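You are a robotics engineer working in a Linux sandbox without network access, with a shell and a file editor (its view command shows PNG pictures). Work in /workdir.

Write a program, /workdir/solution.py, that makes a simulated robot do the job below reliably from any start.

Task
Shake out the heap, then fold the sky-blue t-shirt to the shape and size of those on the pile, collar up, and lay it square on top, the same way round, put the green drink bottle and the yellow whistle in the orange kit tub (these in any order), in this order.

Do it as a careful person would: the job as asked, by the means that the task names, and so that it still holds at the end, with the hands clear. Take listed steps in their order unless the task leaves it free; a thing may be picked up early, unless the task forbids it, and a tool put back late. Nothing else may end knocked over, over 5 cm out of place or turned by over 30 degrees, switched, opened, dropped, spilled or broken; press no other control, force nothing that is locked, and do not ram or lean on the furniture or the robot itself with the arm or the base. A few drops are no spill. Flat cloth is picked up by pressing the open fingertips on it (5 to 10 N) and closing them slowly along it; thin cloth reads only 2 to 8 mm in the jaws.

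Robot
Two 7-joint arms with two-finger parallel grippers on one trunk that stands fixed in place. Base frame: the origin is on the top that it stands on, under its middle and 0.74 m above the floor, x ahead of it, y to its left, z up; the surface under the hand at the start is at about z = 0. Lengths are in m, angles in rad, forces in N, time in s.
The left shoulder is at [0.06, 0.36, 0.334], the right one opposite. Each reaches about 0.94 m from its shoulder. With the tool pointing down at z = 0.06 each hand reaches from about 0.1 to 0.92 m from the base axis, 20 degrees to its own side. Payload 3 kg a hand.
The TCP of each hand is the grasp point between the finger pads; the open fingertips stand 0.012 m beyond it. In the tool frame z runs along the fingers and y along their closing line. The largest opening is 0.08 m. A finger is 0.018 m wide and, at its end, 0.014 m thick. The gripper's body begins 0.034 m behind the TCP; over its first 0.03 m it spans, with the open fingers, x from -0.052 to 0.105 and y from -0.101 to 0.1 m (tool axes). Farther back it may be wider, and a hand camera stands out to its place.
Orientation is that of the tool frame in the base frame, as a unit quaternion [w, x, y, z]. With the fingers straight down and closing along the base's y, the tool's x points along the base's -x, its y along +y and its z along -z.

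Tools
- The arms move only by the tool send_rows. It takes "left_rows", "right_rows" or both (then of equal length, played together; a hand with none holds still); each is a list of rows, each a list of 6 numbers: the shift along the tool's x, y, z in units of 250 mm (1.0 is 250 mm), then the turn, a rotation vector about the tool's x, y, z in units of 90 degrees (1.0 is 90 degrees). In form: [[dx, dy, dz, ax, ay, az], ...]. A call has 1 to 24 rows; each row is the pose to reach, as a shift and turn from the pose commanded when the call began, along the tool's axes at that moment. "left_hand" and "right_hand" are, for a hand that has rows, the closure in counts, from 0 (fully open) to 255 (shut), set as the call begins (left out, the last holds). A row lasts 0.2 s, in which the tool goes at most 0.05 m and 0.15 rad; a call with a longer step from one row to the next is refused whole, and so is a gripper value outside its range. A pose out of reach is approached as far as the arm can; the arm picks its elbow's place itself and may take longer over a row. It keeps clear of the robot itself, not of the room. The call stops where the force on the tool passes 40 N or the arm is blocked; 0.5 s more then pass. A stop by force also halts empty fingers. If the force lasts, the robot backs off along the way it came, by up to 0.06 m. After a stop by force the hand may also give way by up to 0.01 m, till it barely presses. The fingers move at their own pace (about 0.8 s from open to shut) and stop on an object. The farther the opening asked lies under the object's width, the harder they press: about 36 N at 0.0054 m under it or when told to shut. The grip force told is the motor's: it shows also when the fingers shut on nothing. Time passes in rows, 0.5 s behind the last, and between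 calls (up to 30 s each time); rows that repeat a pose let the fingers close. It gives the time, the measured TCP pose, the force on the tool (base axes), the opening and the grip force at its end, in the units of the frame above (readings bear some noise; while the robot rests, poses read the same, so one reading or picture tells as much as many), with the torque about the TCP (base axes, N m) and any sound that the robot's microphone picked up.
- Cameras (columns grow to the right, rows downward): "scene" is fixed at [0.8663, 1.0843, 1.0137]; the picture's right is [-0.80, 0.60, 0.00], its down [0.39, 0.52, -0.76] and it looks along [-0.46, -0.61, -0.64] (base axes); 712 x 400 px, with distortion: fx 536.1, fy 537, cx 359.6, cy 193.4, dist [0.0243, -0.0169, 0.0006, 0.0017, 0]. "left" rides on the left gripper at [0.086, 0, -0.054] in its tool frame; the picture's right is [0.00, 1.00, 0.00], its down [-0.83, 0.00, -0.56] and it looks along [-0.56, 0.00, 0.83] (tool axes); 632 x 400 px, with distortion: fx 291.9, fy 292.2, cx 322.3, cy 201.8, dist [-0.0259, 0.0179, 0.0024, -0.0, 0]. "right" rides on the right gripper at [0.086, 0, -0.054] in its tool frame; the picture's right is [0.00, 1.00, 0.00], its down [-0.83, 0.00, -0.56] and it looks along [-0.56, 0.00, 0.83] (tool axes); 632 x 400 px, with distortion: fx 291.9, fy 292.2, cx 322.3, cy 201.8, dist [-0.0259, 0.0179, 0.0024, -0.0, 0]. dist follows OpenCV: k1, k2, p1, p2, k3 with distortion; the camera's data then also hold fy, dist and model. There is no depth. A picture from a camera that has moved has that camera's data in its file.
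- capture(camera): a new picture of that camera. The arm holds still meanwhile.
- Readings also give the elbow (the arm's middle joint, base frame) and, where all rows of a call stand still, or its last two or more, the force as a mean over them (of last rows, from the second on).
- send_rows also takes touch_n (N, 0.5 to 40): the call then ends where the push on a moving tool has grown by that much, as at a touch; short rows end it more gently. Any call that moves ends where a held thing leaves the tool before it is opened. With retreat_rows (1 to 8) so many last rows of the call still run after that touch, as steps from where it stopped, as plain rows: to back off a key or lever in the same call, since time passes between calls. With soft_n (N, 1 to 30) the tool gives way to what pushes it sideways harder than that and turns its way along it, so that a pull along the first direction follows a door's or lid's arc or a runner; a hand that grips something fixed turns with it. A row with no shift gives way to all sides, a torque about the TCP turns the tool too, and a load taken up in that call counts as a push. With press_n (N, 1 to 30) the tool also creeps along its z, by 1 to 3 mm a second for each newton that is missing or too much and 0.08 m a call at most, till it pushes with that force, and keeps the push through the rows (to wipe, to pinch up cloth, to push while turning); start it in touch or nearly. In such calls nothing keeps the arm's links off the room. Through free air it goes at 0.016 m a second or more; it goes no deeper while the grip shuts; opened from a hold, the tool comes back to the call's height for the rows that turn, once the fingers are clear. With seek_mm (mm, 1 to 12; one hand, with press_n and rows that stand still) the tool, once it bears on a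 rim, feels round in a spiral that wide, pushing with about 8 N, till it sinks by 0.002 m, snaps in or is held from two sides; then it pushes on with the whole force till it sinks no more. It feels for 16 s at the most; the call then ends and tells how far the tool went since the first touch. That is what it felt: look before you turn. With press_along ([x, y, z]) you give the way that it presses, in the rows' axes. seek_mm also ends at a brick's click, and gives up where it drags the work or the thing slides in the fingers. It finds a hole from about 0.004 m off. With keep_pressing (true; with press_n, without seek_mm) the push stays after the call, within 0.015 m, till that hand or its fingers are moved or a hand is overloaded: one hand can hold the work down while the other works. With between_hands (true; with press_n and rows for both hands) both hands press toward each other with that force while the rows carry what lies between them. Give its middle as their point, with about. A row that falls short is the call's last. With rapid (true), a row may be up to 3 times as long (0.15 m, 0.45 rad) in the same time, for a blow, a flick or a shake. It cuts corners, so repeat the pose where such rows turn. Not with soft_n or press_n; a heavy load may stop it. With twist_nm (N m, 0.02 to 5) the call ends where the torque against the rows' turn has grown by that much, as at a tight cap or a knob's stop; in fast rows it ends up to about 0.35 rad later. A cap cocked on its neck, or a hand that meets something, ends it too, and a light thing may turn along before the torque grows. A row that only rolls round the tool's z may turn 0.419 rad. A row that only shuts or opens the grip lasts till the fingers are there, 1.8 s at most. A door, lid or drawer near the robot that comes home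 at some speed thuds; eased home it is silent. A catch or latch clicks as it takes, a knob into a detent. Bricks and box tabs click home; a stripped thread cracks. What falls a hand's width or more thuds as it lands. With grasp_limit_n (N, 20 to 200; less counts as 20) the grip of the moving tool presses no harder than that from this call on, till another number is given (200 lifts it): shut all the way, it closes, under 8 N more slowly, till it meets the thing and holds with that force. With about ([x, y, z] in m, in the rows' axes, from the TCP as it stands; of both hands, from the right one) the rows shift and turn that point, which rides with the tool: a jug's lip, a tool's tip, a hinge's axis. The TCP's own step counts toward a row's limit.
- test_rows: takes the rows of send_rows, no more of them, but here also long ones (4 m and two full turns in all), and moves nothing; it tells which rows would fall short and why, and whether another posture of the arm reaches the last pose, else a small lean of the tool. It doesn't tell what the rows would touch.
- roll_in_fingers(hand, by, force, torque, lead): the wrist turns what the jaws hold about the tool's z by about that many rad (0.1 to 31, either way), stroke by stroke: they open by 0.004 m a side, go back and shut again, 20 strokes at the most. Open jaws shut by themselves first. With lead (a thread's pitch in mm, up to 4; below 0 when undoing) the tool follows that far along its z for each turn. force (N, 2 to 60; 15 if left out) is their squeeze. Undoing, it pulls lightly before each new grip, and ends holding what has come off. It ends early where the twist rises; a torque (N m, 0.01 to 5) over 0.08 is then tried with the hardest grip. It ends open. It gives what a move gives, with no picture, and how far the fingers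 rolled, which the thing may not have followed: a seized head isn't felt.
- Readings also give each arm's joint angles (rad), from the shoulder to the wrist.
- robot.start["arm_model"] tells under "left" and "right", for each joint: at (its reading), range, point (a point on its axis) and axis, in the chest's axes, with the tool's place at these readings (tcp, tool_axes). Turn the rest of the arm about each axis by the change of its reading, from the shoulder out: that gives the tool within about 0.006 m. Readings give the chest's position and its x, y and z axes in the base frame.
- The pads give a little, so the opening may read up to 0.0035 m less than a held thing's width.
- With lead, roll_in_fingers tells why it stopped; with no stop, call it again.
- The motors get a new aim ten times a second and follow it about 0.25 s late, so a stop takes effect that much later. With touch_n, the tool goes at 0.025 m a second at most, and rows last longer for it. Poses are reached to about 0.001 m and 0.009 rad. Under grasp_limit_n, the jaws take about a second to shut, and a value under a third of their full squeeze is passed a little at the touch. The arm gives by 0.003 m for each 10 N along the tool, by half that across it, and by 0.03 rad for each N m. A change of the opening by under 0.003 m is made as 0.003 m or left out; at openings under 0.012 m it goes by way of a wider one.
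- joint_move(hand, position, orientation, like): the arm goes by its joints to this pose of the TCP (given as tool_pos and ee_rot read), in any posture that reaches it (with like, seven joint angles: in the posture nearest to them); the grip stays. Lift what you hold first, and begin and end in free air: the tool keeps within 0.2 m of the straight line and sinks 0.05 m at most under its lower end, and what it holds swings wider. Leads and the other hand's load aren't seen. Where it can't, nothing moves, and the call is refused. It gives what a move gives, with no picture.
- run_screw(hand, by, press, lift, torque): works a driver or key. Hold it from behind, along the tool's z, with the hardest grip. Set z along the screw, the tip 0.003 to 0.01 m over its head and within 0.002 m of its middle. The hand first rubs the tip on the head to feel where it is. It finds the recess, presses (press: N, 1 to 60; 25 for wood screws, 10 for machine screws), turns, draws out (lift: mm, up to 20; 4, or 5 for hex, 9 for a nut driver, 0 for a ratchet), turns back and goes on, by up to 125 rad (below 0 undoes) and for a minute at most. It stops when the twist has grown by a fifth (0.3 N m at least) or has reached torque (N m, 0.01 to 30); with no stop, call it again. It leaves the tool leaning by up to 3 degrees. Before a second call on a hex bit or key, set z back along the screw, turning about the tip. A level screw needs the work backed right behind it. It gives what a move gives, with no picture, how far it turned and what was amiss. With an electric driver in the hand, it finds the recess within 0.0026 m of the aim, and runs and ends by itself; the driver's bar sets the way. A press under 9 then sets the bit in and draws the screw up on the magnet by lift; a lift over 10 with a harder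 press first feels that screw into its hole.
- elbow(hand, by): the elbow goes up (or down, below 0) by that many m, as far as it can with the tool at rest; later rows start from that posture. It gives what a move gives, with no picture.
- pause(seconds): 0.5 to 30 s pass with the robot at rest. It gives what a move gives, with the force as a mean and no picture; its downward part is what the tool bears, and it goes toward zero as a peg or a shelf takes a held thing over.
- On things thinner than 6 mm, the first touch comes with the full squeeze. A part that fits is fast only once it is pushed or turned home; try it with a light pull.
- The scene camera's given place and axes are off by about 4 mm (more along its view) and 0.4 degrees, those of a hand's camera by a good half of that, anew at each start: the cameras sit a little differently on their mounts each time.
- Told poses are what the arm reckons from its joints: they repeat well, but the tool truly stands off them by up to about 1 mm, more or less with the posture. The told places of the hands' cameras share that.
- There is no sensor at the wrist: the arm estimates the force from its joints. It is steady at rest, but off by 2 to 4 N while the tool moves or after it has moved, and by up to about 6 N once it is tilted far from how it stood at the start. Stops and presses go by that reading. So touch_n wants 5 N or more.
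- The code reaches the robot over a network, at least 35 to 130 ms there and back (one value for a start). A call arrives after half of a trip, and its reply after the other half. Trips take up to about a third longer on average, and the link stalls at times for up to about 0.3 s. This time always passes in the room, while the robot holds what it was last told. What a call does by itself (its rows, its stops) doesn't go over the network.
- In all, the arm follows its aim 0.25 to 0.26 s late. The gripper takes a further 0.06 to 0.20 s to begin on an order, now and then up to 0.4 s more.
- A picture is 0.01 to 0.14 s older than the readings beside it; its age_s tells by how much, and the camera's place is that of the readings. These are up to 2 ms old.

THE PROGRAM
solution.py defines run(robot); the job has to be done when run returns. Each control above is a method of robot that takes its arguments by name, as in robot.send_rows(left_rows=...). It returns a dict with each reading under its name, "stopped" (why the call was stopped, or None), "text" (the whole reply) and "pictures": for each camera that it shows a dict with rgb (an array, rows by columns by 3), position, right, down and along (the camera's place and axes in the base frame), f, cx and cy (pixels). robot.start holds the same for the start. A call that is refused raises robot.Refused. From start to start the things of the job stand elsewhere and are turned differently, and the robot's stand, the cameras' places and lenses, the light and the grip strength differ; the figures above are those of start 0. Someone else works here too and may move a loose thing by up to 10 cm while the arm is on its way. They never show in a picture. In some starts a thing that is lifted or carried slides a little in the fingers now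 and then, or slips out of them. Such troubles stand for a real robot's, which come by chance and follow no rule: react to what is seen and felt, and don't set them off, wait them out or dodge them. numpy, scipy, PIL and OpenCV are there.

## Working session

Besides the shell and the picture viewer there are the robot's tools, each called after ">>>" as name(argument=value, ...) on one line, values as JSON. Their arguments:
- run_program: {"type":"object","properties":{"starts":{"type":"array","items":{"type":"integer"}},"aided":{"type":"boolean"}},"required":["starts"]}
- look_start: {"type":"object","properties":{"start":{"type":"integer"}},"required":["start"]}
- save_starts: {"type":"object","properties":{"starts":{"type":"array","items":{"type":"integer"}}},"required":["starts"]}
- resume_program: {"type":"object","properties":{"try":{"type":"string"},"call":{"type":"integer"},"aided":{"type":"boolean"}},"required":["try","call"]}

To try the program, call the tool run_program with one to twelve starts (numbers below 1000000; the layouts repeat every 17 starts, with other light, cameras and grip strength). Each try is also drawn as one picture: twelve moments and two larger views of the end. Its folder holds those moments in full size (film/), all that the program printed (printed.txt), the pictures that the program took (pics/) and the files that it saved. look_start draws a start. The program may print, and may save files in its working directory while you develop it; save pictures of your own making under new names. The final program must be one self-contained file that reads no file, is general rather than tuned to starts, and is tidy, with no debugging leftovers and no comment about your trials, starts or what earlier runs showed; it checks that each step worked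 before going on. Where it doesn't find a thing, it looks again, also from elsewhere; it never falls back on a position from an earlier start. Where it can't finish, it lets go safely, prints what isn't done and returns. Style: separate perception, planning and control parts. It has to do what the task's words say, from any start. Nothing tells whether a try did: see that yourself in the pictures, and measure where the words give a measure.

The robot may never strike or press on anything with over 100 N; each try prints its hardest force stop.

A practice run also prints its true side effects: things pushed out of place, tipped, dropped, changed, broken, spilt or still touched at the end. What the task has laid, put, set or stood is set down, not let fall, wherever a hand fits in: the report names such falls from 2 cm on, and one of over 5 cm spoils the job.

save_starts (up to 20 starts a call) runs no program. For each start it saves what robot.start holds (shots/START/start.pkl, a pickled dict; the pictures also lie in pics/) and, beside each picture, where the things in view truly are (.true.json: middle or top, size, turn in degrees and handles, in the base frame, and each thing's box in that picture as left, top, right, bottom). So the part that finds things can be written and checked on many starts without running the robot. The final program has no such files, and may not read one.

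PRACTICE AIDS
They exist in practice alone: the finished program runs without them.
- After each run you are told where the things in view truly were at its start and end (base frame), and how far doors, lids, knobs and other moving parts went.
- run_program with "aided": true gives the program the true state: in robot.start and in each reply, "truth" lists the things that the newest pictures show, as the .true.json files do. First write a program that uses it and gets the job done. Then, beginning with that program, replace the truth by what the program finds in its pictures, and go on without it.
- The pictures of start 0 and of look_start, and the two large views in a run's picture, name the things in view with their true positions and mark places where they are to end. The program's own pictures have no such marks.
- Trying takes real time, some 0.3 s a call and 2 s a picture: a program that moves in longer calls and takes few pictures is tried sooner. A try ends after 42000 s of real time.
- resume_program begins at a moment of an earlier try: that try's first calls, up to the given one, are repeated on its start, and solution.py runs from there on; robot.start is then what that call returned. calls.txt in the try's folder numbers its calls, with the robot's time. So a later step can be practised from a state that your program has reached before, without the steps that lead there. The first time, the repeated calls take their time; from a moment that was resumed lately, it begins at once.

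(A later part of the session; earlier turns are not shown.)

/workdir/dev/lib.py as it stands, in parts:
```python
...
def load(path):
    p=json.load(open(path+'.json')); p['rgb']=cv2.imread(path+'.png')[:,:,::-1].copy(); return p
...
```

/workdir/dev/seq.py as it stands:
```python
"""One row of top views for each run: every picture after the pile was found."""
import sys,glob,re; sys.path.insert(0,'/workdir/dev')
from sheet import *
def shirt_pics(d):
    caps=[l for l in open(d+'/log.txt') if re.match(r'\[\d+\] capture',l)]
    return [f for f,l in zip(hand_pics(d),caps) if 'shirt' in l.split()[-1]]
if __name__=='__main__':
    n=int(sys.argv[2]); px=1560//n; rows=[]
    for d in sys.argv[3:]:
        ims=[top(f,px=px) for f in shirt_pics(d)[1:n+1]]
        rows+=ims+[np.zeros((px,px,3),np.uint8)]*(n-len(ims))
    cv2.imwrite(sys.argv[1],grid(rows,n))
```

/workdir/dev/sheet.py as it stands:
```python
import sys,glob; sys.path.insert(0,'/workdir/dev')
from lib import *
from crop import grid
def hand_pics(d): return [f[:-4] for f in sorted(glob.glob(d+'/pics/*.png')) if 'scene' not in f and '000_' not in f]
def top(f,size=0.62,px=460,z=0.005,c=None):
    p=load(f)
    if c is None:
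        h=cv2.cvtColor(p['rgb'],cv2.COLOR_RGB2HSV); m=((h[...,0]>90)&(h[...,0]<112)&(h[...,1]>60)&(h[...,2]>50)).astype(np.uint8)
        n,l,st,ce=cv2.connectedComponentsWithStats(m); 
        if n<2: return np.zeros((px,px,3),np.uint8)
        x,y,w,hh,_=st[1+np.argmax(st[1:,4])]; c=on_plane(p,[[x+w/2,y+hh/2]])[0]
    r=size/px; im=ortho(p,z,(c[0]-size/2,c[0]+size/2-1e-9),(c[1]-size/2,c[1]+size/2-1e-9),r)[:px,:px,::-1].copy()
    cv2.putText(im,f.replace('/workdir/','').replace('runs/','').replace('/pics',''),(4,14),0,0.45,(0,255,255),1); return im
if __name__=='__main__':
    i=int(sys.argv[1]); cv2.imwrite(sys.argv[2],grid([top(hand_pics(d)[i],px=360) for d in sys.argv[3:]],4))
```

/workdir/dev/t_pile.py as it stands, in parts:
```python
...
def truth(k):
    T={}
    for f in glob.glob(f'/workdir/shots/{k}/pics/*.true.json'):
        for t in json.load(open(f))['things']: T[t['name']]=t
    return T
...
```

```bash
cd /workdir; cat dev/close.py; for k in 0 15 4 9 10 12 1 2 3 5 6 7; do echo "== $k"; grep -E "CARRIED|TROUBLE|bounding_box" runs/017_start$k/log.txt | cut -c1-200 | tail -5; done
```

```text
"""Close top views: python3 close.py out cols size px run:idx,idx ..."""
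import sys; sys.path.insert(0,'/workdir/dev')
from seq import *
out,cols,size,px=sys.argv[1],int(sys.argv[2]),float(sys.argv[3]),int(sys.argv[4]); ims=[]
for a in sys.argv[5:]:
    d,idx=a.split(':'); fs=shirt_pics('/workdir/runs/'+d)
    for i in idx.split(','):
        try: ims.append(top(fs[int(i)],size,px))
        except IndexError: ims.append(np.zeros((px,px,3),np.uint8))
cv2.imwrite(out,grid(ims,cols))
== 0
  >> bounding_box Box(frame=Frame(origin=array([0.102, 0.563]), angle=np.float64(0.03947283533314261)), size=array([0.184, 0.221]))
TROUBLE the shirt does not come to lie flat
== 15
  >> bounding_box Box(frame=Frame(origin=array([0.443, 0.408]), angle=np.float64(0.15851948349154377)), size=array([0.18 , 0.216]))
  >> bounding_box Box(frame=Frame(origin=array([0.526, 0.148]), angle=np.float64(-2.3775972289058616)), size=array([0.205, 0.204]))
  >> bounding_box Box(frame=Frame(origin=array([0.428, 0.399]), angle=np.float64(-2.9750729289153446)), size=array([0.221, 0.204]))
CARRIED [-0.006  0.016] 0.45838005486719235 [0.221 0.204]
TROUBLE the pile's board cannot be pushed back
== 4
  >> bounding_box Box(frame=Frame(origin=array([ 0.588, -0.44 ]), angle=np.float64(0.11031661949242544)), size=array([0.179, 0.215]))
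  >> bounding_box Box(frame=Frame(origin=array([ 0.568, -0.293]), angle=np.float64(0.1474476375666267)), size=array([0.179, 0.215]))
  >> bounding_box Box(frame=Frame(origin=array([0.306, 0.005]), angle=np.float64(-0.7137932089105044)), size=array([0.2 , 0.21]))
  >> bounding_box Box(frame=Frame(origin=array([ 0.562, -0.291]), angle=np.float64(0.0870109235851988)), size=array([0.215, 0.228]))
CARRIED [-0.002 -0.006] -3.4627686387751133 [0.215 0.228]
== 9
  >> bounding_box Box(frame=Frame(origin=array([ 0.598, -0.335]), angle=np.float64(0.08578738891452353)), size=array([0.176, 0.212]))
TROUBLE the shirt does not come to lie flat
== 10
  >> bounding_box Box(frame=Frame(origin=array([ 0.541, -0.454]), angle=np.float64(0.0663066817204565)), size=array([0.178, 0.217]))
  >> bounding_box Box(frame=Frame(origin=array([ 0.529, -0.331]), angle=np.float64(0.10396691692504634)), size=array([0.179, 0.216]))
  >> bounding_box Box(frame=Frame(origin=array([ 0.275, -0.007]), angle=np.float64(-0.5833711621944433)), size=array([0.186, 0.217]))
  >> bounding_box Box(frame=Frame(origin=array([ 0.536, -0.329]), angle=np.float64(0.1462401321519997)), size=array([0.198, 0.22 ]))
CARRIED [-0.001  0.007] 2.4220768189525947 [0.198 0.22 ]
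== 12
  >> bounding_box Box(frame=Frame(origin=array([ 0.562, -0.483]), angle=np.float64(0.4663578277051741)), size=array([0.182, 0.22 ]))
  >> bounding_box Box(frame=Frame(origin=array([ 0.498, -0.368]), angle=np.float64(0.5026292199229863)), size=array([0.183, 0.22 ]))
  >> bounding_box Box(frame=Frame(origin=array([ 0.327, -0.018]), angle=np.float64(-0.5394056099355851)), size=array([0.196, 0.207]))
  >> bounding_box Box(frame=Frame(origin=array([ 0.503, -0.39 ]), angle=np.float64(0.4359115829650877)), size=array([0.247, 0.24 ]))
CARRIED [ 0.022 -0.006] -3.8226390167736284 [0.247 0.24 ]
== 1
  >> bounding_box Box(frame=Frame(origin=array([0.404, 0.041]), angle=np.float64(0.49938877482098887)), size=array([0.179, 0.434]))
  >> bounding_box Box(frame=Frame(origin=array([ 0.569, -0.309]), angle=np.float64(0.22718415314274454)), size=array([0.179, 0.216]))
  >> bounding_box Box(frame=Frame(origin=array([ 0.279, -0.022]), angle=np.float64(0.5401573663532417)), size=array([0.183, 0.222]))
  >> bounding_box Box(frame=Frame(origin=array([ 0.596, -0.299]), angle=np.float64(0.2206203807318361)), size=array([0.193, 0.215]))
CARRIED [-0.003  0.028] -0.37607645682946284 [0.193 0.215]
== 2
  >> bounding_box Box(frame=Frame(origin=array([ 0.466, -0.479]), angle=np.float64(0.11636080979743735)), size=array([0.183, 0.221]))
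  >> bounding_box Box(frame=Frame(origin=array([ 0.453, -0.405]), angle=np.float64(0.14337050124417594)), size=array([0.183, 0.22 ]))
  >> bounding_box Box(frame=Frame(origin=array([0.343, 0.005]), angle=np.float64(-0.617597773266394)), size=array([0.193, 0.217]))
  >> bounding_box Box(frame=Frame(origin=array([ 0.465, -0.415]), angle=np.float64(0.14950702048861686)), size=array([0.211, 0.216]))
CARRIED [0.012 0.01 ] 0.35159665360727343 [0.211 0.216]
== 3
  >> bounding_box Box(frame=Frame(origin=array([ 0.398, -0.067]), angle=np.float64(-0.6424885872841593)), size=array([0.181, 0.434]))
  >> bounding_box Box(frame=Frame(origin=array([ 0.547, -0.374]), angle=np.float64(0.38132253840896624)), size=array([0.181, 0.217]))
  >> bounding_box Box(frame=Frame(origin=array([0.289, 0.022]), angle=np.float64(-0.6521917415261549)), size=array([0.201, 0.218]))
  >> bounding_box Box(frame=Frame(origin=array([0.287, 0.02 ]), angle=np.float64(0.5923690085126099)), size=array([0.217, 0.201]))
CARRIED [-0.462 -0.095] 12.092072018072686 [0.217 0.201]
== 5
  >> bounding_box Box(frame=Frame(origin=array([ 0.551, -0.361]), angle=np.float64(3.0458834040482836)), size=array([0.182, 0.219]))
TROUBLE the hands cannot get to where they are needed
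== 6
  >> bounding_box Box(frame=Frame(origin=array([ 0.551, -0.458]), angle=np.float64(0.15939771579942086)), size=array([0.18 , 0.218]))
  >> bounding_box Box(frame=Frame(origin=array([ 0.528, -0.341]), angle=np.float64(0.19789301368843626)), size=array([0.18 , 0.217]))
  >> bounding_box Box(frame=Frame(origin=array([ 0.323, -0.01 ]), angle=np.float64(-0.6923387773977603)), size=array([0.206, 0.211]))
  >> bounding_box Box(frame=Frame(origin=array([ 0.55 , -0.337]), angle=np.float64(0.19854400319205423)), size=array([0.213, 0.219]))
CARRIED [-0.     0.022] 0.0372989510646262 [0.213 0.219]
== 7
  >> bounding_box Box(frame=Frame(origin=array([0.452, 0.   ]), angle=np.float64(0.30062138283063655)), size=array([0.183, 0.435]))
  >> bounding_box Box(frame=Frame(origin=array([ 0.489, -0.329]), angle=np.float64(0.052028186187087044)), size=array([0.181, 0.218]))
  >> bounding_box Box(frame=Frame(origin=array([ 0.324, -0.045]), angle=np.float64(0.2574515671322546)), size=array([0.184, 0.226]))
  >> bounding_box Box(frame=Frame(origin=array([ 0.523, -0.336]), angle=np.float64(0.10939127839684781)), size=array([0.198, 0.209]))
CARRIED [0.009 0.034] 3.286663083439063 [0.198 0.209]
```

```bash
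cd /workdir; python3 dev/close.py viz/a.png 6 0.34 260 017_start4:-3,-2,-1 017_start10:-3,-2,-1 017_start12:-3,-2,-1 017_start1:-3,-2,-1 017_start2:-3,-2,-1 017_start6:-3,-2,-1 017_start7:-3,-2,-1 017_start15:-3,-2,-1; cat dev/seq.py
```

```text
"""One row of top views for each run: every picture after the pile was found."""
import sys,glob,re; sys.path.insert(0,'/workdir/dev')
from sheet import *
def shirt_pics(d):
    caps=[l for l in open(d+'/log.txt') if re.match(r'\[\d+\] capture',l)]
    return [f for f,l in zip(hand_pics(d),caps) if 'shirt' in l.split()[-1]]
if __name__=='__main__':
    n=int(sys.argv[2]); px=1560//n; rows=[]
    for d in sys.argv[3:]:
        ims=[top(f,px=px) for f in shirt_pics(d)[1:n+1]]
        rows+=ims+[np.zeros((px,px,3),np.uint8)]*(n-len(ims))
    cv2.imwrite(sys.argv[1],grid(rows,n))
```

View /workdir/viz/a.png

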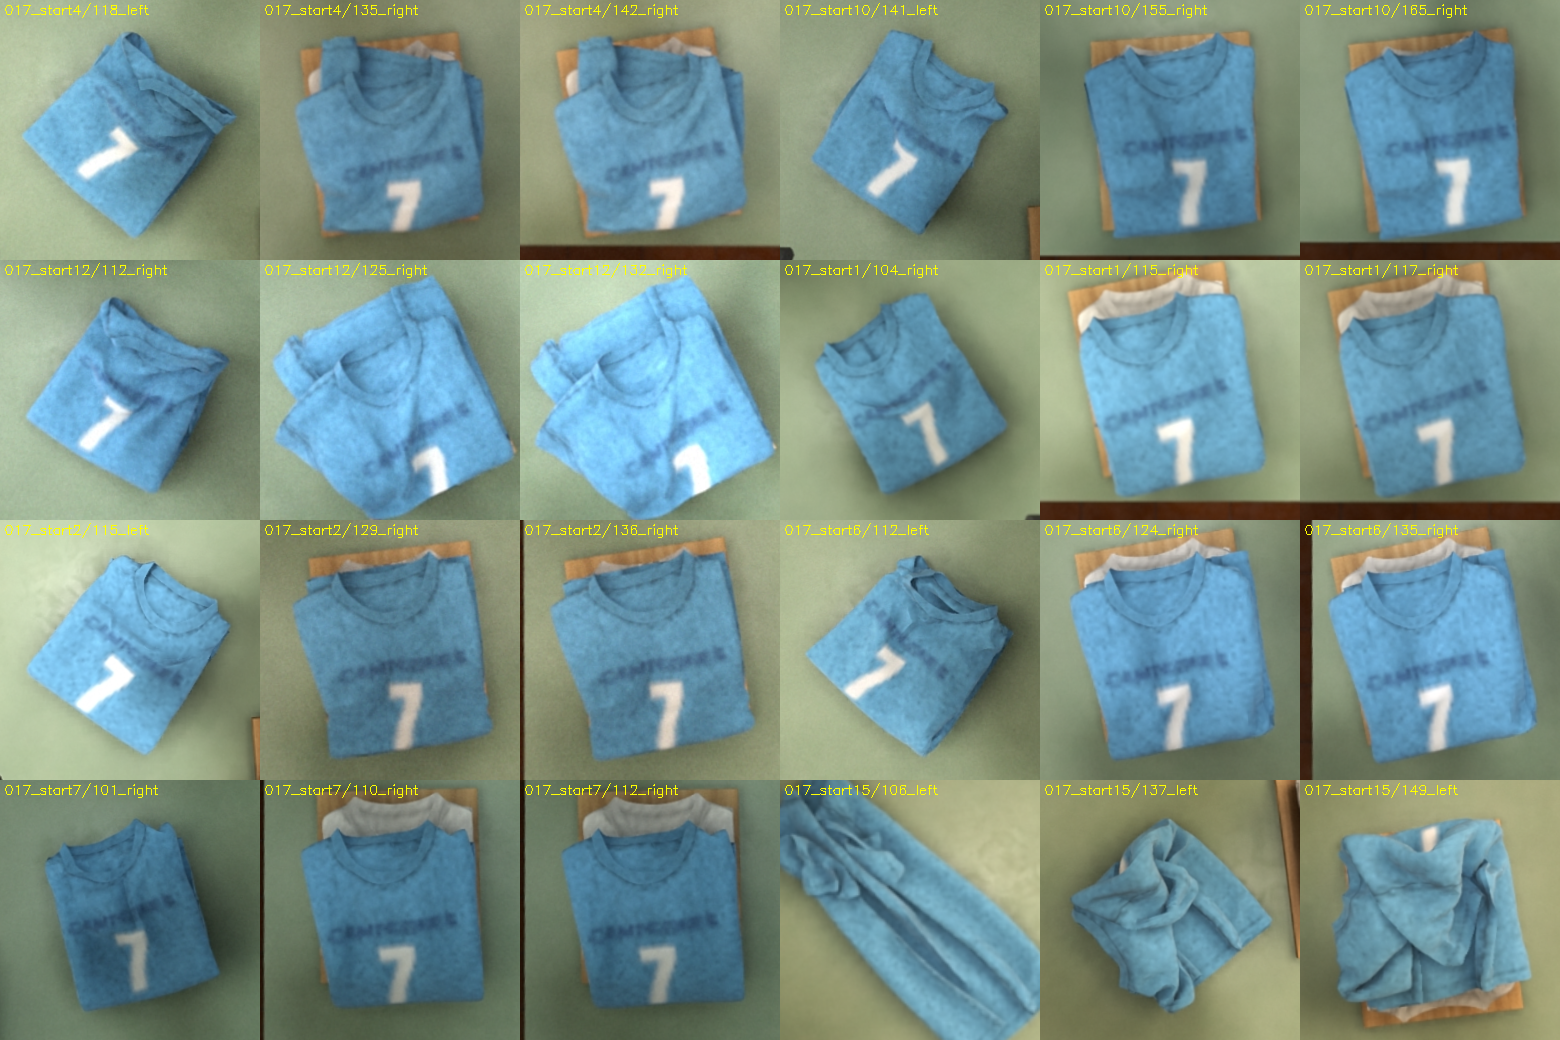

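```bash
cd /workdir; python3 dev/seq.py viz/a.png 12 runs/017_start{0,9,5,15,4,10,12,3}; python3 - <<'E'
import pickle
for k in (10,1,2,6,7,4,12):
    t=pickle.load(open(f'/workdir/runs/017_start{k}/truth.pkl','rb'))[-1][1]
    s=t['sky-blue t-shirt']; print(k,{a:b for a,b in s.items() if a not in('box','own_corners','name')}); 
    print('   ',{n:(t[n].get('middle') or t[n].get('centre'),t[n].get('turn')) for n in ('folded white t-shirt','shirt board')})
print(t['folded white t-shirt'])
E
```

```text
10 {'centre': [0.559, -0.456, 0.063], 'corners': [[0.641, -0.361, 0.071], [0.446, -0.37, 0.053], [0.482, -0.563, 0.063], [0.668, -0.522, 0.059]], 'top_z': 0.086, 'lies_open': 0.26, 'neck': [0.451, -0.461, 0.056]}
    {'folded white t-shirt': ([0.545, -0.454, 0.039], None), 'shirt board': ([0.549, -0.457, 0.004], None)}
1 {'centre': [0.606, -0.302, 0.061], 'corners': [[0.674, -0.191, 0.048], [0.484, -0.232, 0.072], [0.53, -0.409, 0.063], [0.718, -0.369, 0.044]], 'top_z': 0.084, 'lies_open': 0.27, 'neck': [0.504, -0.34, 0.056]}
    {'folded white t-shirt': ([0.568, -0.31, 0.039], None), 'shirt board': ([0.572, -0.312, 0.004], None)}
2 {'centre': [0.482, -0.48, 0.061], 'corners': [[0.56, -0.378, 0.061], [0.361, -0.408, 0.059], [0.397, -0.592, 0.058], [0.591, -0.556, 0.069]], 'top_z': 0.083, 'lies_open': 0.28, 'neck': [0.384, -0.502, 0.061]}
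    {'folded white t-shirt': ([0.467, -0.48, 0.039], None), 'shirt board': ([0.47, -0.482, 0.004], None)}
6 {'centre': [0.576, -0.444, 0.062], 'corners': [[0.646, -0.331, 0.056], [0.448, -0.367, 0.053], [0.511, -0.571, 0.06], [0.693, -0.515, 0.062]], 'top_z': 0.089, 'lies_open': 0.29, 'neck': [0.474, -0.474, 0.058]}
    {'folded white t-shirt': ([0.549, -0.453, 0.039], None), 'shirt board': ([0.553, -0.456, 0.004], None)}
7 {'centre': [0.531, -0.327, 0.06], 'corners': [[0.622, -0.229, 0.041], [0.421, -0.256, 0.069], [0.446, -0.443, 0.058], [0.63, -0.407, 0.032]], 'top_z': 0.085, 'lies_open': 0.27, 'neck': [0.426, -0.348, 0.057]}
    {'folded white t-shirt': ([0.486, -0.327, 0.039], None), 'shirt board': ([0.488, -0.33, 0.004], None)}
4 {'centre': [0.611, -0.421, 0.064], 'corners': [[0.675, -0.326, 0.067], [0.521, -0.325, 0.056], [0.484, -0.516, 0.06], [0.702, -0.505, 0.07]], 'top_z': 0.09, 'lies_open': 0.27, 'neck': [0.519, -0.429, 0.055]}
    {'folded white t-shirt': ([0.593, -0.431, 0.039], None), 'shirt board': ([0.596, -0.433, 0.004], None)}
12 {'centre': [0.564, -0.477, 0.06], 'corners': [[0.612, -0.341, 0.06], [0.406, -0.439, 0.044], [0.51, -0.633, 0.025], [0.691, -0.501, 0.053]], 'top_z': 0.08, 'lies_open': 0.35, 'neck': [0.487, -0.507, 0.056]}
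    {'folded white t-shirt': ([0.495, -0.368, 0.039], None), 'shirt board': ([0.56, -0.472, 0.004], None)}
{'name': 'folded white t-shirt', 'centre': [0.495, -0.368, 0.039], 'size': [0.189, 0.229, 0.021], 'yaw': 118.0, 'tilt': 0, 'foot_top_z': [0.029, 0.05]}
```

View /workdir/viz/a.png

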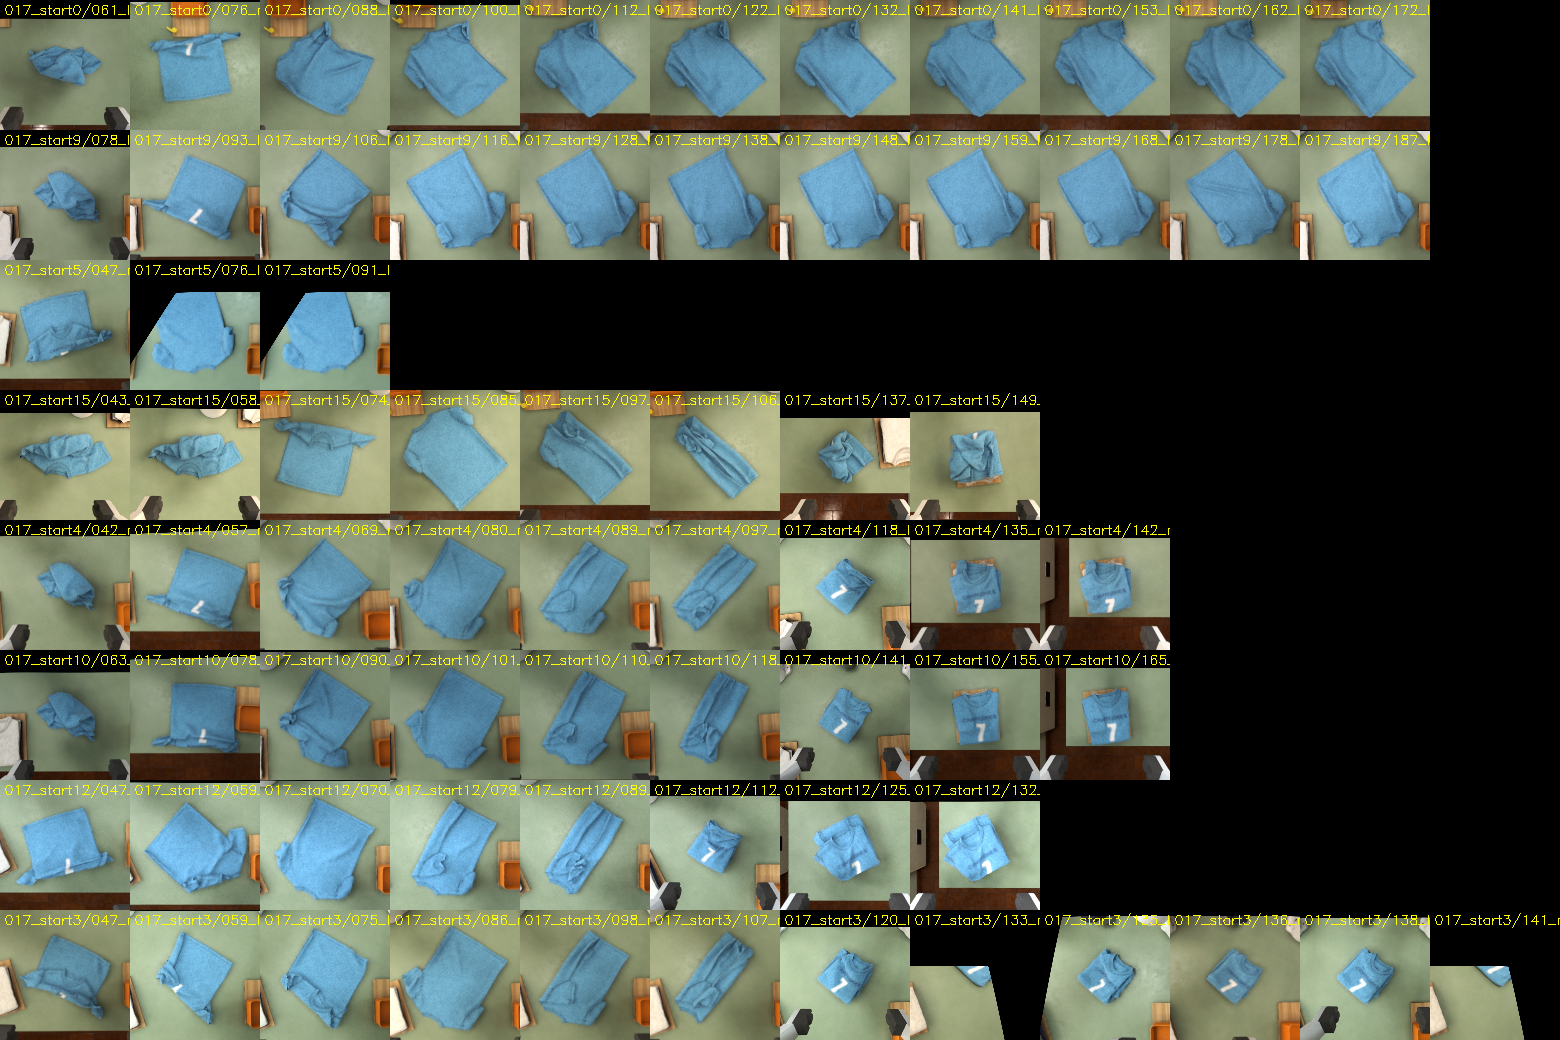

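```bash
cd /workdir; python3 dev/close.py viz/a.png 4 0.66 390 017_start0:4,5,7,11 017_start9:4,5,7,11 017_start15:4 017_start4:4 017_start10:4 017_start12:3; grep -E ">> (plan_folding|find_hem|fit_flat|pinch)" runs/017_start0/log.txt | cut -c1-170 | sed -n '1,3p;12,22p'; grep -E ">> (plan_folding|find_hem|fit_flat|pinch)" runs/017_start9/log.txt | cut -c1-170 | sed -n '1,3p;12,22p'
```

```text
  >> plan_folding_site Frame(origin=array([0.63, 0.21]), angle=np.float64(-2.356194490192345))
  >> pinch True
  >> pinch True
  >> find_hem [array([0.763, 0.083]), array([0.576, 0.307])]
  >> fit_flat_shirt None
  >> pinch True
  >> find_hem [array([0.751, 0.084]), array([0.574, 0.304])]
  >> fit_flat_shirt None
  >> pinch True
  >> find_hem [array([0.754, 0.081]), array([0.574, 0.302])]
  >> fit_flat_shirt None
  >> pinch True
  >> find_hem [array([0.757, 0.082]), array([0.581, 0.302])]
  >> fit_flat_shirt None
  >> plan_folding_site Frame(origin=array([ 0.23, -0.09]), angle=np.float64(0.5235987755982987))
  >> pinch True
  >> pinch True
  >> find_hem [array([0.156, 0.04 ]), array([ 0.305, -0.218])]
  >> fit_flat_shirt None
  >> pinch True
  >> find_hem [array([0.146, 0.06 ]), array([ 0.289, -0.206])]
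  >> fit_flat_shirt None
  >> pinch True
  >> find_hem [array([0.149, 0.053]), array([ 0.284, -0.204])]
  >> fit_flat_shirt None
  >> pinch True
  >> find_hem [array([0.155, 0.038]), array([ 0.302, -0.215])]
  >> fit_flat_shirt None
```

View /workdir/viz/a.png

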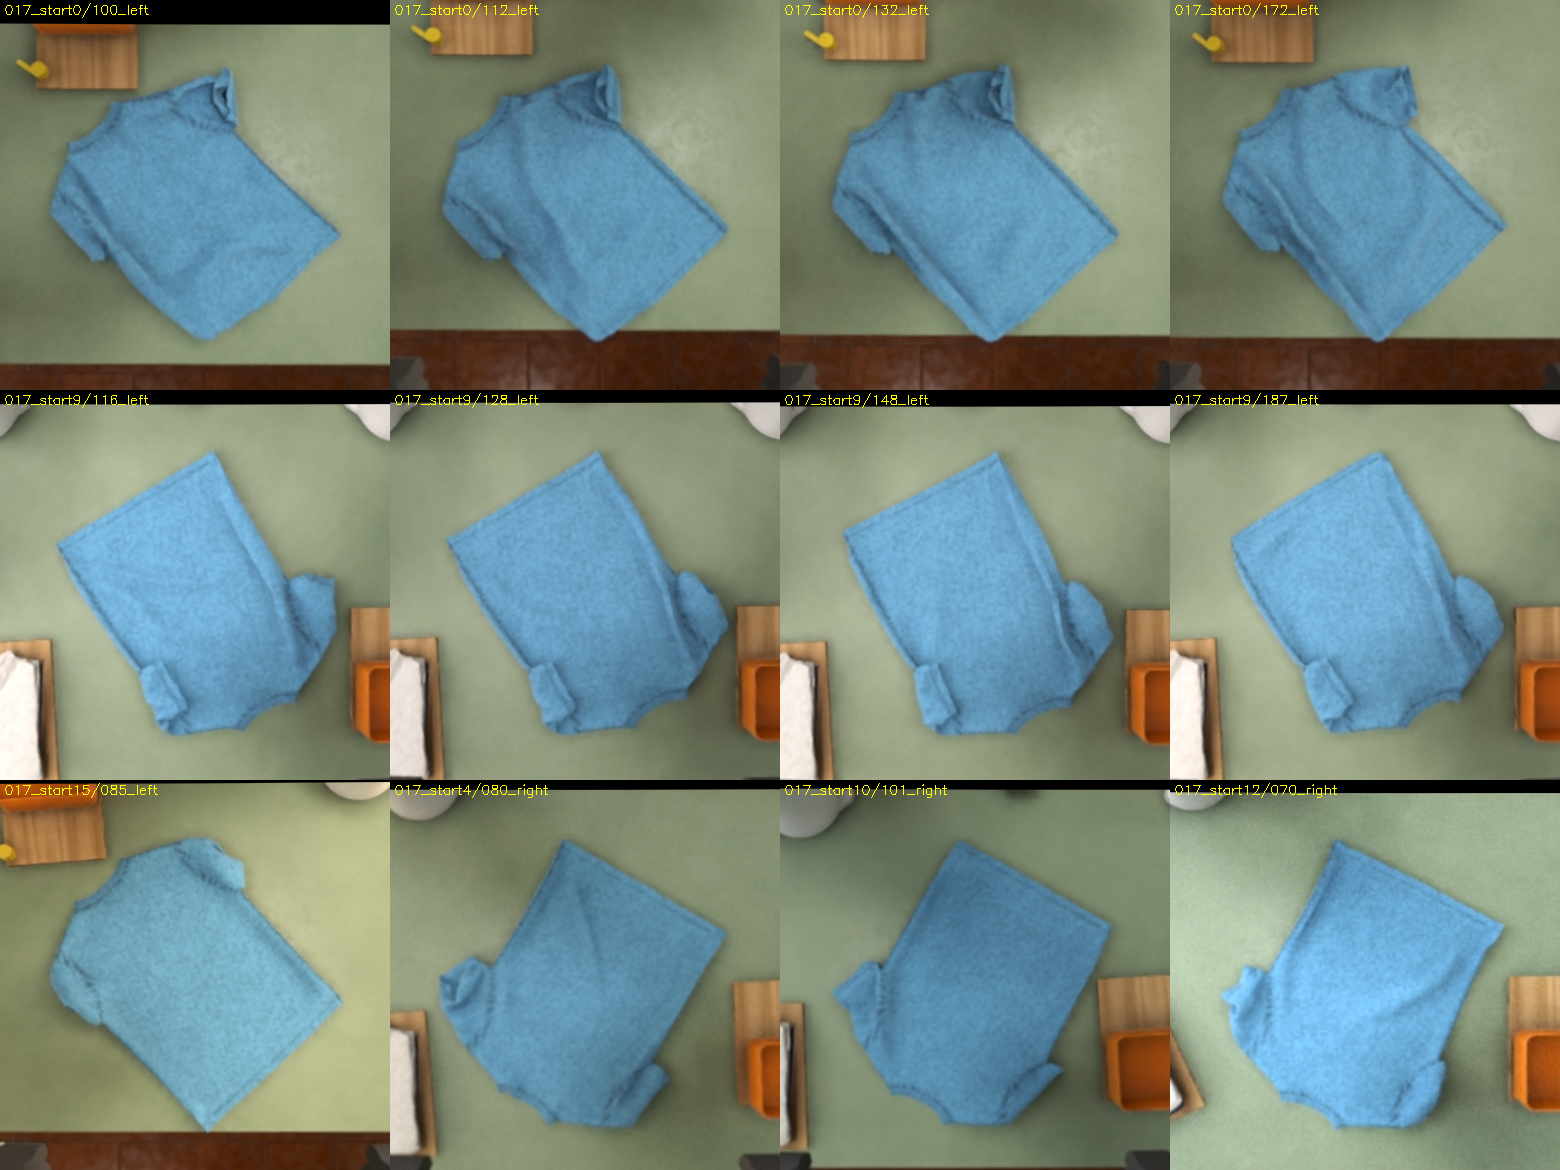

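```bash
cd /workdir; for k in 0 15 4 9 10 12 1 2 3 5 6 7; do echo "== $k"; grep -B1 -E "out of reach" runs/017_start$k/log.txt | grep -v '^--' | sed -E 's/F=\[[^]]*\] //g; s/ real=[0-9]+//; s/hand out of reach, approached as far as the arm can//' | cut -c1-190 | head -8; grep -E "STOP" runs/017_start$k/log.txt | grep -v "as much as was asked" | sed -E 's/ real=[0-9]+//; s/\(the readings.*//' | cut -c1-260; done
```

```text
== 0
[16] park_bottle/_transfer/_carry t=19.1 R=[ 0.386 -0.106  0.198] F=[3 0 0] g=0.0113 q=0.5 -0.2 0.2 STOP=stopped in row 9 (right hand): the held thing left the tool; the commanded pose is now the measured one
== 15
[36] _shake_out/_pinch_both/g/pinch t=57.8 L=[0.325 0.472 0.065] F=[ 0 -1 -1] g=0.05 q=1.3 -0.1 -1.9 R=[0.309 0.081 0.067] F=[ 0  0 -1] g=0.05 q=0.7 0.4 0.4 STOP=stopped in row 3 (left hand): the arm was blocked (arm near the robot's body); the commanded pose 
[50] _pinch_both/g/pinch/squeeze t=83.2 L=[0.327 0.47  0.015] F=[0 1 6] g=0.0043 q=-0.4 0.3 0.3 R=[0.313 0.075 0.018] F=[ 0 -1  2] g=0.0043 q=0.7 0.5 0.3 STOP=stopped in row 1 (left hand): the force on the tool passed its limit at 56 N 
[127] put_back/_push/g/push t=269.6 L=[0.215 0.584 0.023] F=[ 1 -2  1] g=0.0799 q=-1.1 0.3 0.2 STOP=stopped in row 8 (left hand): the force on the tool passed its limit at 40 N 
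[132] put_back/_push/g/push t=286.0 L=[0.211 0.586 0.023] F=[ 0  1 -1] g=0.0799 q=-1.1 0.2 0.1 STOP=stopped in row 8 (left hand): the force on the tool passed its limit at 46 N 
[137] put_back/_push/g/push t=301.2 L=[0.285 0.597 0.023] F=[ 0 -2  0] g=0.0799 q=-1.0 0.3 0.2 STOP=stopped in row 2 (left hand): the force on the tool passed its limit at 40 N 
== 4
== 9
[15] park_bottle/_transfer/_carry t=18.0 L=[0.443 0.308 0.097] F=[1 1 0] g=0.0017 q=0.4 0.1 -0.3 STOP=stopped in row 7 (left hand): the held thing left the tool; the commanded pose is now the measured one
[30] park_bottle/_transfer/_carry t=36.2 L=[0.328 0.224 0.097] F=[ 0  1 -1] g=0.006 q=0.3 -0.1 0.2 STOP=stopped in row 7 (left hand): the held thing left the tool; the commanded pose is now the measured one
[122] _pinch_both/g/pinch/squeeze t=239.3 L=[0.176 0.034 0.015] F=[0 2 4] g=0.0029 q=1.2 0.3 -0.0 R=[ 0.283 -0.17   0.015] F=[ 0 -1  2] g=0.0041 q=0.8 0.3 -0.2 STOP=stopped in row 5 (left hand): the force on the tool passed its limit at 53 N 
== 10
[15] park_bottle/_transfer/_carry t=15.3 L=[0.398 0.246 0.202] F=[-2 -3  0] g=0.0 q=0.4 -0.4 -0.1 STOP=stopped in row 4 (left hand): the held thing left the tool; the commanded pose is now the measured one
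[30] park_bottle/_transfer/_carry t=33.0 L=[0.265 0.6   0.196] F=[ 0 -1  0] g=0.0 q=-0.5 -0.5 -0.5 STOP=stopped in row 16 (left hand): the held thing left the tool; the commanded pose is now the measured one
[170] pack/_put_in_tub/_transfer/_carry t=294.1 L=[0.345 0.477 0.207] F=[1 0 0] g=0.0 q=-0.6 -0.6 0.2 STOP=stopped in row 5 (left hand): the held thing left the tool; the commanded pose is now the measured one
== 12
== 1
== 2
[122] pack/_put_in_tub/_transfer/squeeze t=239.2 L=[0.415 0.302 0.024] F=[-1 -1  4] g=0.0224 q=-0.1 0.3 0.1 STOP=stopped in row 1 (left hand): the force on the tool passed its limit at 42 N 
== 3
[77] _pinch_both/g/pinch/squeeze t=160.4 L=[0.307 0.168 0.016] F=[0 0 3] g=0.0026 q=0.6 0.3 -0.1 R=[0.61  0.005 0.016] F=[0 0 1] g=0.0033 q=-0.2 1.2 0.9 STOP=stopped in row 5 (left hand): the force on the tool passed its limit at 52 N 
[100] <module>/stack t=211.1 L=[0.385 0.052 0.075] F=[0 0 0] g=0.0007 q=-0.1 0.4 0.8 R=[ 0.281 -0.074  0.078] F=[ 0  0 -1] g=0.0041 q=0.4 0.1 0.4 STOP=stopped in row 3 (left hand): the held thing left the tool; the commanded pose is now the measured one
== 5
[42] spread/_lay_by_hem/_hang_and_lay t=72.1 L=[0.653 0.194 0.458] g=0.0033 q=-0.7 0.4 1.2 R=[ 0.682 -0.061  0.469] g=0.0023 q=2.9 -0.9 -1.6
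      ['right : row 7 (row 7: joint 1 at its end (1 is at the shoulder); short by 0.041 m and 0.052 rad)']
[44] spread/_lay_by_hem/comb_off t=79.4 L=[0.2   0.122 0.039] g=0.0182 q=-0.8 -0.3 2.2 R=[ 0.287 -0.21   0.027] g=0.0185 q=2.5 -0.4 -2.3
      ["right : row 5 (row 5: the arm would meet the robot's body; short by 0.011 m and 0.035 rad)"]
[47] look/travel/_unwind t=84.4 R=[ 0.287 -0.21   0.027] g=0.0185 q=2.5 -0.4 -2.3
      ["right : row 1 (row 1: the arm would meet the robot's body; short by 0.074 m and 0.087 rad)"]
[48] look/travel t=85.7 L=[0.361 0.43  0.5  ] g=0.0799 q=-0.2 -0.8 -0.0 R=[ 0.287 -0.21   0.027] g=0.0799 q=2.5 -0.4 -2.3
      ["right : row 1 (row 1: the arm would meet the robot's body; short by 0.081 m and 0.087 rad)"]
== 6
[95] look/travel/_unwind t=196.6 L=[ 0.629 -0.232  0.203] g=0.018 q=-2.0 -1.0 2.5
      ['left : row 2 (row 2: the arm would meet the other arm; short by 0.044 m and 0.0 rad)']
== 7
```

```bash
cd /workdir; cat > dev/q.py <<'E'
import sys,pickle,numpy as np
np.set_printoptions(precision=2,suppress=True,linewidth=200)
c=pickle.load(open(f'/workdir/runs/{sys.argv[1]}/calls.pkl','rb'))
for n in range(int(sys.argv[2]),int(sys.argv[3])+1):
    name,kw,r=c[n]
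    if 'left_tool_pos' not in r or name=='capture': print(n,name); continue
    print(n,name,{k:(len(v) if 'rows' in k else v) for k,v in kw.items() if k not in('position','orientation','like')},r['t'],(r['stopped'] or '')[:60])
    for h in sys.argv[4:]: print('    ',h,np.array2string(np.array(r[h+'_tool_pos']),precision=4),'q',np.array(r[h+'_joint angles']),'el',np.array(r[h+'_elbow']),'F',np.round(r[h+'_force'],1),r[h+'_finger_gap'])
E
python3 dev/q.py 017_start5 32 46 right; python3 dev/q.py 017_start15 33 37 left;  python3 dev/q.py 017_start15 47 50 left; python3 dev/q.py 017_start9 119 122 left;  python3 dev/q.py 017_start3 74 77 left
```

```text
32 send_rows {'touch_n': 6, 'left_rows': 14, 'right_rows': 14} 48.3 stopped in row 4 (left hand): the force on the tool changed 
     right [ 0.4234 -0.2706  0.3792] q [ 0.68 -0.62 -0.37  2.5  -0.23  1.24 -1.52] el [-0.02 -0.46  0.64] F [-3.5  5.5 -0.1] 0.0043
33 send_rows {'rapid': True, 'left_rows': 17, 'right_rows': 17} 52.4 
     right [ 0.6486 -0.1678  0.0306] q [ 0.64  0.72 -0.32  1.9   0.39  0.57 -1.9 ] el [ 0.29 -0.22  0.52] F [-2.3  1.6  0.1] 0.0043
34 send_rows {'left_rows': 2, 'left_hand': 128, 'right_rows': 2, 'right_hand': 128} 53.8 
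     right [ 0.6481 -0.1687  0.0303] q [ 0.64  0.72 -0.32  1.91  0.39  0.57 -1.9 ] el [ 0.29 -0.22  0.52] F [ 0.5 -1.7  0.8] 0.0403
35 send_rows {'left_rows': 2, 'right_rows': 2} 54.8 
     right [ 0.6479 -0.169   0.0806] q [ 0.66  0.61 -0.35  1.94  0.33  0.65 -1.87] el [ 0.27 -0.23  0.55] F [-1.5 -0.9 -0.5] 0.0403
36 send_rows {'rapid': True, 'left_rows': 12, 'left_hand': 0, 'right_rows': 12, 'right_hand': 0} 57.8 
     right [ 0.4652 -0.0307  0.5763] q [ 1.05  0.27 -0.63  1.09  0.4   2.18  0.58] el [ 0.18 -0.25  0.62] F [-0.4 -0.5 -0.9] 0.0799
37 capture
38 send_rows {'rapid': True, 'left_rows': 13, 'left_hand': 147, 'right_rows': 13, 'right_hand': 147} 61.5 
     right [ 0.4213 -0.2119  0.1305] q [ 1.75 -0.22 -1.45  2.74 -0.47  0.48 -2.68] el [ 0.15 -0.4   0.65] F [-0.4 -0.6  0.1] 0.0337
39 send_rows {'left_rows': 9, 'right_rows': 9} 64.1 
     right [ 0.4208 -0.2114  0.015 ] q [ 2.46 -0.62 -2.32  2.57 -1.33  0.46 -2.08] el [ 0.28 -0.46  0.56] F [-1.6 -1.8  6. ] 0.0337
40 send_rows {'left_rows': 5, 'left_hand': 255, 'right_rows': 5, 'right_hand': 255} 65.7 
     right [ 0.417  -0.195   0.0151] q [ 2.44 -0.67 -2.27  2.55 -1.36  0.51 -2.02] el [ 0.28 -0.46  0.55] F [-0.4 -2.2  5.4] 0.0023
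41 send_rows {'rapid': True, 'left_rows': 9, 'right_rows': 9} 69.2 
     right [ 0.5865 -0.0859  0.4902] q [ 2.46 -0.46 -1.66  1.5  -0.45  1.59 -2.63] el [ 0.22 -0.39  0.62] F [-1.  -2.2 -0.8] 0.0023
42 send_rows {'rapid': True, 'left_rows': 19, 'right_rows': 19} 72.1 
     right [ 0.6816 -0.0612  0.4694] q [ 2.86 -0.93 -1.6   1.04 -1.    1.81 -2.56] el [ 0.33 -0.35  0.52] F [-0.9  0.3 -0.8] 0.0023
43 send_rows {'left_rows': 16, 'right_rows': 16} 76.9 
     right [ 0.2757 -0.1679  0.018 ] q [ 2.19 -0.94 -2.    2.83 -1.77  0.84 -1.59] el [ 0.28 -0.54  0.49] F [-0.1 -2.6  0.4] 0.0023
44 send_rows {'left_rows': 5, 'left_hand': 198, 'right_rows': 5, 'right_hand': 198} 79.4 
     right [ 0.2871 -0.2101  0.0273] q [ 2.49 -0.39 -2.27  2.88 -1.26  0.35 -1.94] el [ 0.23 -0.41  0.6 ] F [-0.5 -0.1 -1.2] 0.0185
45 send_rows {'rapid': True, 'left_rows': 3} 81.3 
     right [ 0.2874 -0.2099  0.0273] q [ 2.49 -0.4  -2.27  2.87 -1.26  0.35 -1.94] el [ 0.23 -0.41  0.6 ] F [ 0.8 -0.8  2.3] 0.0185
46 joint_move {'hand': 'left'} 83.6 
     right [ 0.2876 -0.21    0.0274] q [ 2.49 -0.39 -2.27  2.87 -1.26  0.35 -1.94] el [ 0.23 -0.41  0.6 ] F [ 0.2 -1.1  2.1] 0.0185
33 send_rows {'rapid': True, 'left_rows': 6, 'left_hand': 0} 52.3 
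     left [0.3653 0.2202 0.3657] q [ 0.48 -0.44 -0.12  2.39  0.1   1.56  0.36] el [0.01 0.4  0.66] F [ 1.1 -1.5 -1.4] 0.0799
34 capture
35 send_rows {'rapid': True, 'left_rows': 10, 'left_hand': 96, 'right_rows': 10, 'right_hand': 96} 56.0 
     left [0.3259 0.4733 0.1302] q [ 0.51 -0.52 -1.13  2.95 -0.78  0.71 -1.49] el [-0.01  0.49  0.63] F [ 0.   1.1 -0.8] 0.05
36 send_rows {'left_rows': 9, 'right_rows': 9} 57.8 stopped in row 3 (left hand): the arm was blocked (arm near 
     left [0.3251 0.4717 0.0645] q [ 1.3  -0.11 -1.86  2.98 -0.52  0.25 -1.67] el [0.12 0.44 0.65] F [ 0.4 -0.6 -1.3] 0.05
37 send_rows {'left_rows': 1, 'right_rows': 1} 58.7 
     left [0.3245 0.4722 0.0627] q [ 1.31 -0.14 -1.9   2.97 -0.54  0.25 -1.69] el [0.12 0.45 0.64] F [ 0.9 -0.3 -1.7] 0.05
47 send_rows {'rapid': True, 'left_rows': 10, 'left_hand': 96, 'right_rows': 10, 'right_hand': 96} 78.4 
     left [0.3273 0.471  0.1302] q [ 0.03 -0.32 -0.53  2.99 -0.3   0.56 -1.8 ] el [0.03 0.4  0.66] F [ 2.  -0.2 -0.4] 0.05
48 send_rows {'left_rows': 9, 'right_rows': 9} 81.2 
     left [0.3266 0.4701 0.0149] q [-0.44  0.32  0.29  2.89  1.01 -0.1  -2.78] el [0.23 0.41 0.61] F [ 0.9 -0.3  5.4] 0.05
49 send_rows {'left_rows': 1, 'right_rows': 1} 82.0 
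     left [0.3262 0.4698 0.0151] q [-0.44  0.32  0.28  2.89  1.01 -0.1  -2.78] el [0.23 0.41 0.61] F [1.2 0.  2.5] 0.05
50 send_rows {'left_rows': 4, 'left_hand': 255, 'right_rows': 4, 'right_hand': 255} 83.2 stopped in row 1 (left hand): the force on the tool passed i
     left [0.3267 0.4701 0.0147] q [-0.43  0.32  0.28  2.89  1.   -0.1  -2.78] el [0.23 0.41 0.61] F [-0.2  0.9  6. ] 0.0043
119 capture
120 send_rows {'rapid': True, 'left_rows': 13, 'left_hand': 147, 'right_rows': 13, 'right_hand': 147} 235.5 
     left [0.1668 0.0496 0.1277] q [ 1.15 -0.19  0.11  2.95  0.04  0.39 -1.45] el [0.06 0.34 0.66] F [-0.4  1.8  0.4] 0.0337
121 send_rows {'left_rows': 9, 'right_rows': 9} 237.9 
     left [0.1672 0.0494 0.0143] q [ 1.23  0.32 -0.05  2.87 -0.22 -0.05 -1.25] el [0.12 0.19 0.61] F [ 1.   0.7 11.4] 0.0337
122 send_rows {'left_rows': 5, 'left_hand': 255, 'right_rows': 5, 'right_hand': 255} 239.3 stopped in row 5 (left hand): the force on the tool passed i
     left [0.1758 0.0338 0.0153] q [ 1.19  0.33 -0.01  2.82 -0.22 -0.   -1.26] el [0.13 0.19 0.61] F [0.  1.5 3.8] 0.0029
74 capture
75 send_rows {'rapid': True, 'left_rows': 10, 'left_hand': 147, 'right_rows': 10, 'right_hand': 147} 156.2 
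     left [0.316  0.1814 0.1288] q [ 0.21 -0.27  0.5   2.99  0.32  0.4  -0.19] el [0.04 0.32 0.66] F [-1.   0.4  1.2] 0.034
76 send_rows {'left_rows': 9, 'right_rows': 9} 158.8 
     left [0.3162 0.1816 0.0145] q [ 0.54  0.33 -0.14  2.86 -0.83 -0.06  0.65] el [0.22 0.28 0.61] F [ 0.   3.6 19.4] 0.0337
77 send_rows {'left_rows': 5, 'left_hand': 255, 'right_rows': 5, 'right_hand': 255} 160.4 stopped in row 5 (left hand): the force on the tool passed i
     left [0.3074 0.1682 0.0158] q [ 0.59  0.32 -0.13  2.86 -0.81 -0.05  0.68] el [0.21 0.27 0.61] F [-0.5 -0.1  2.6] 0.0026
```

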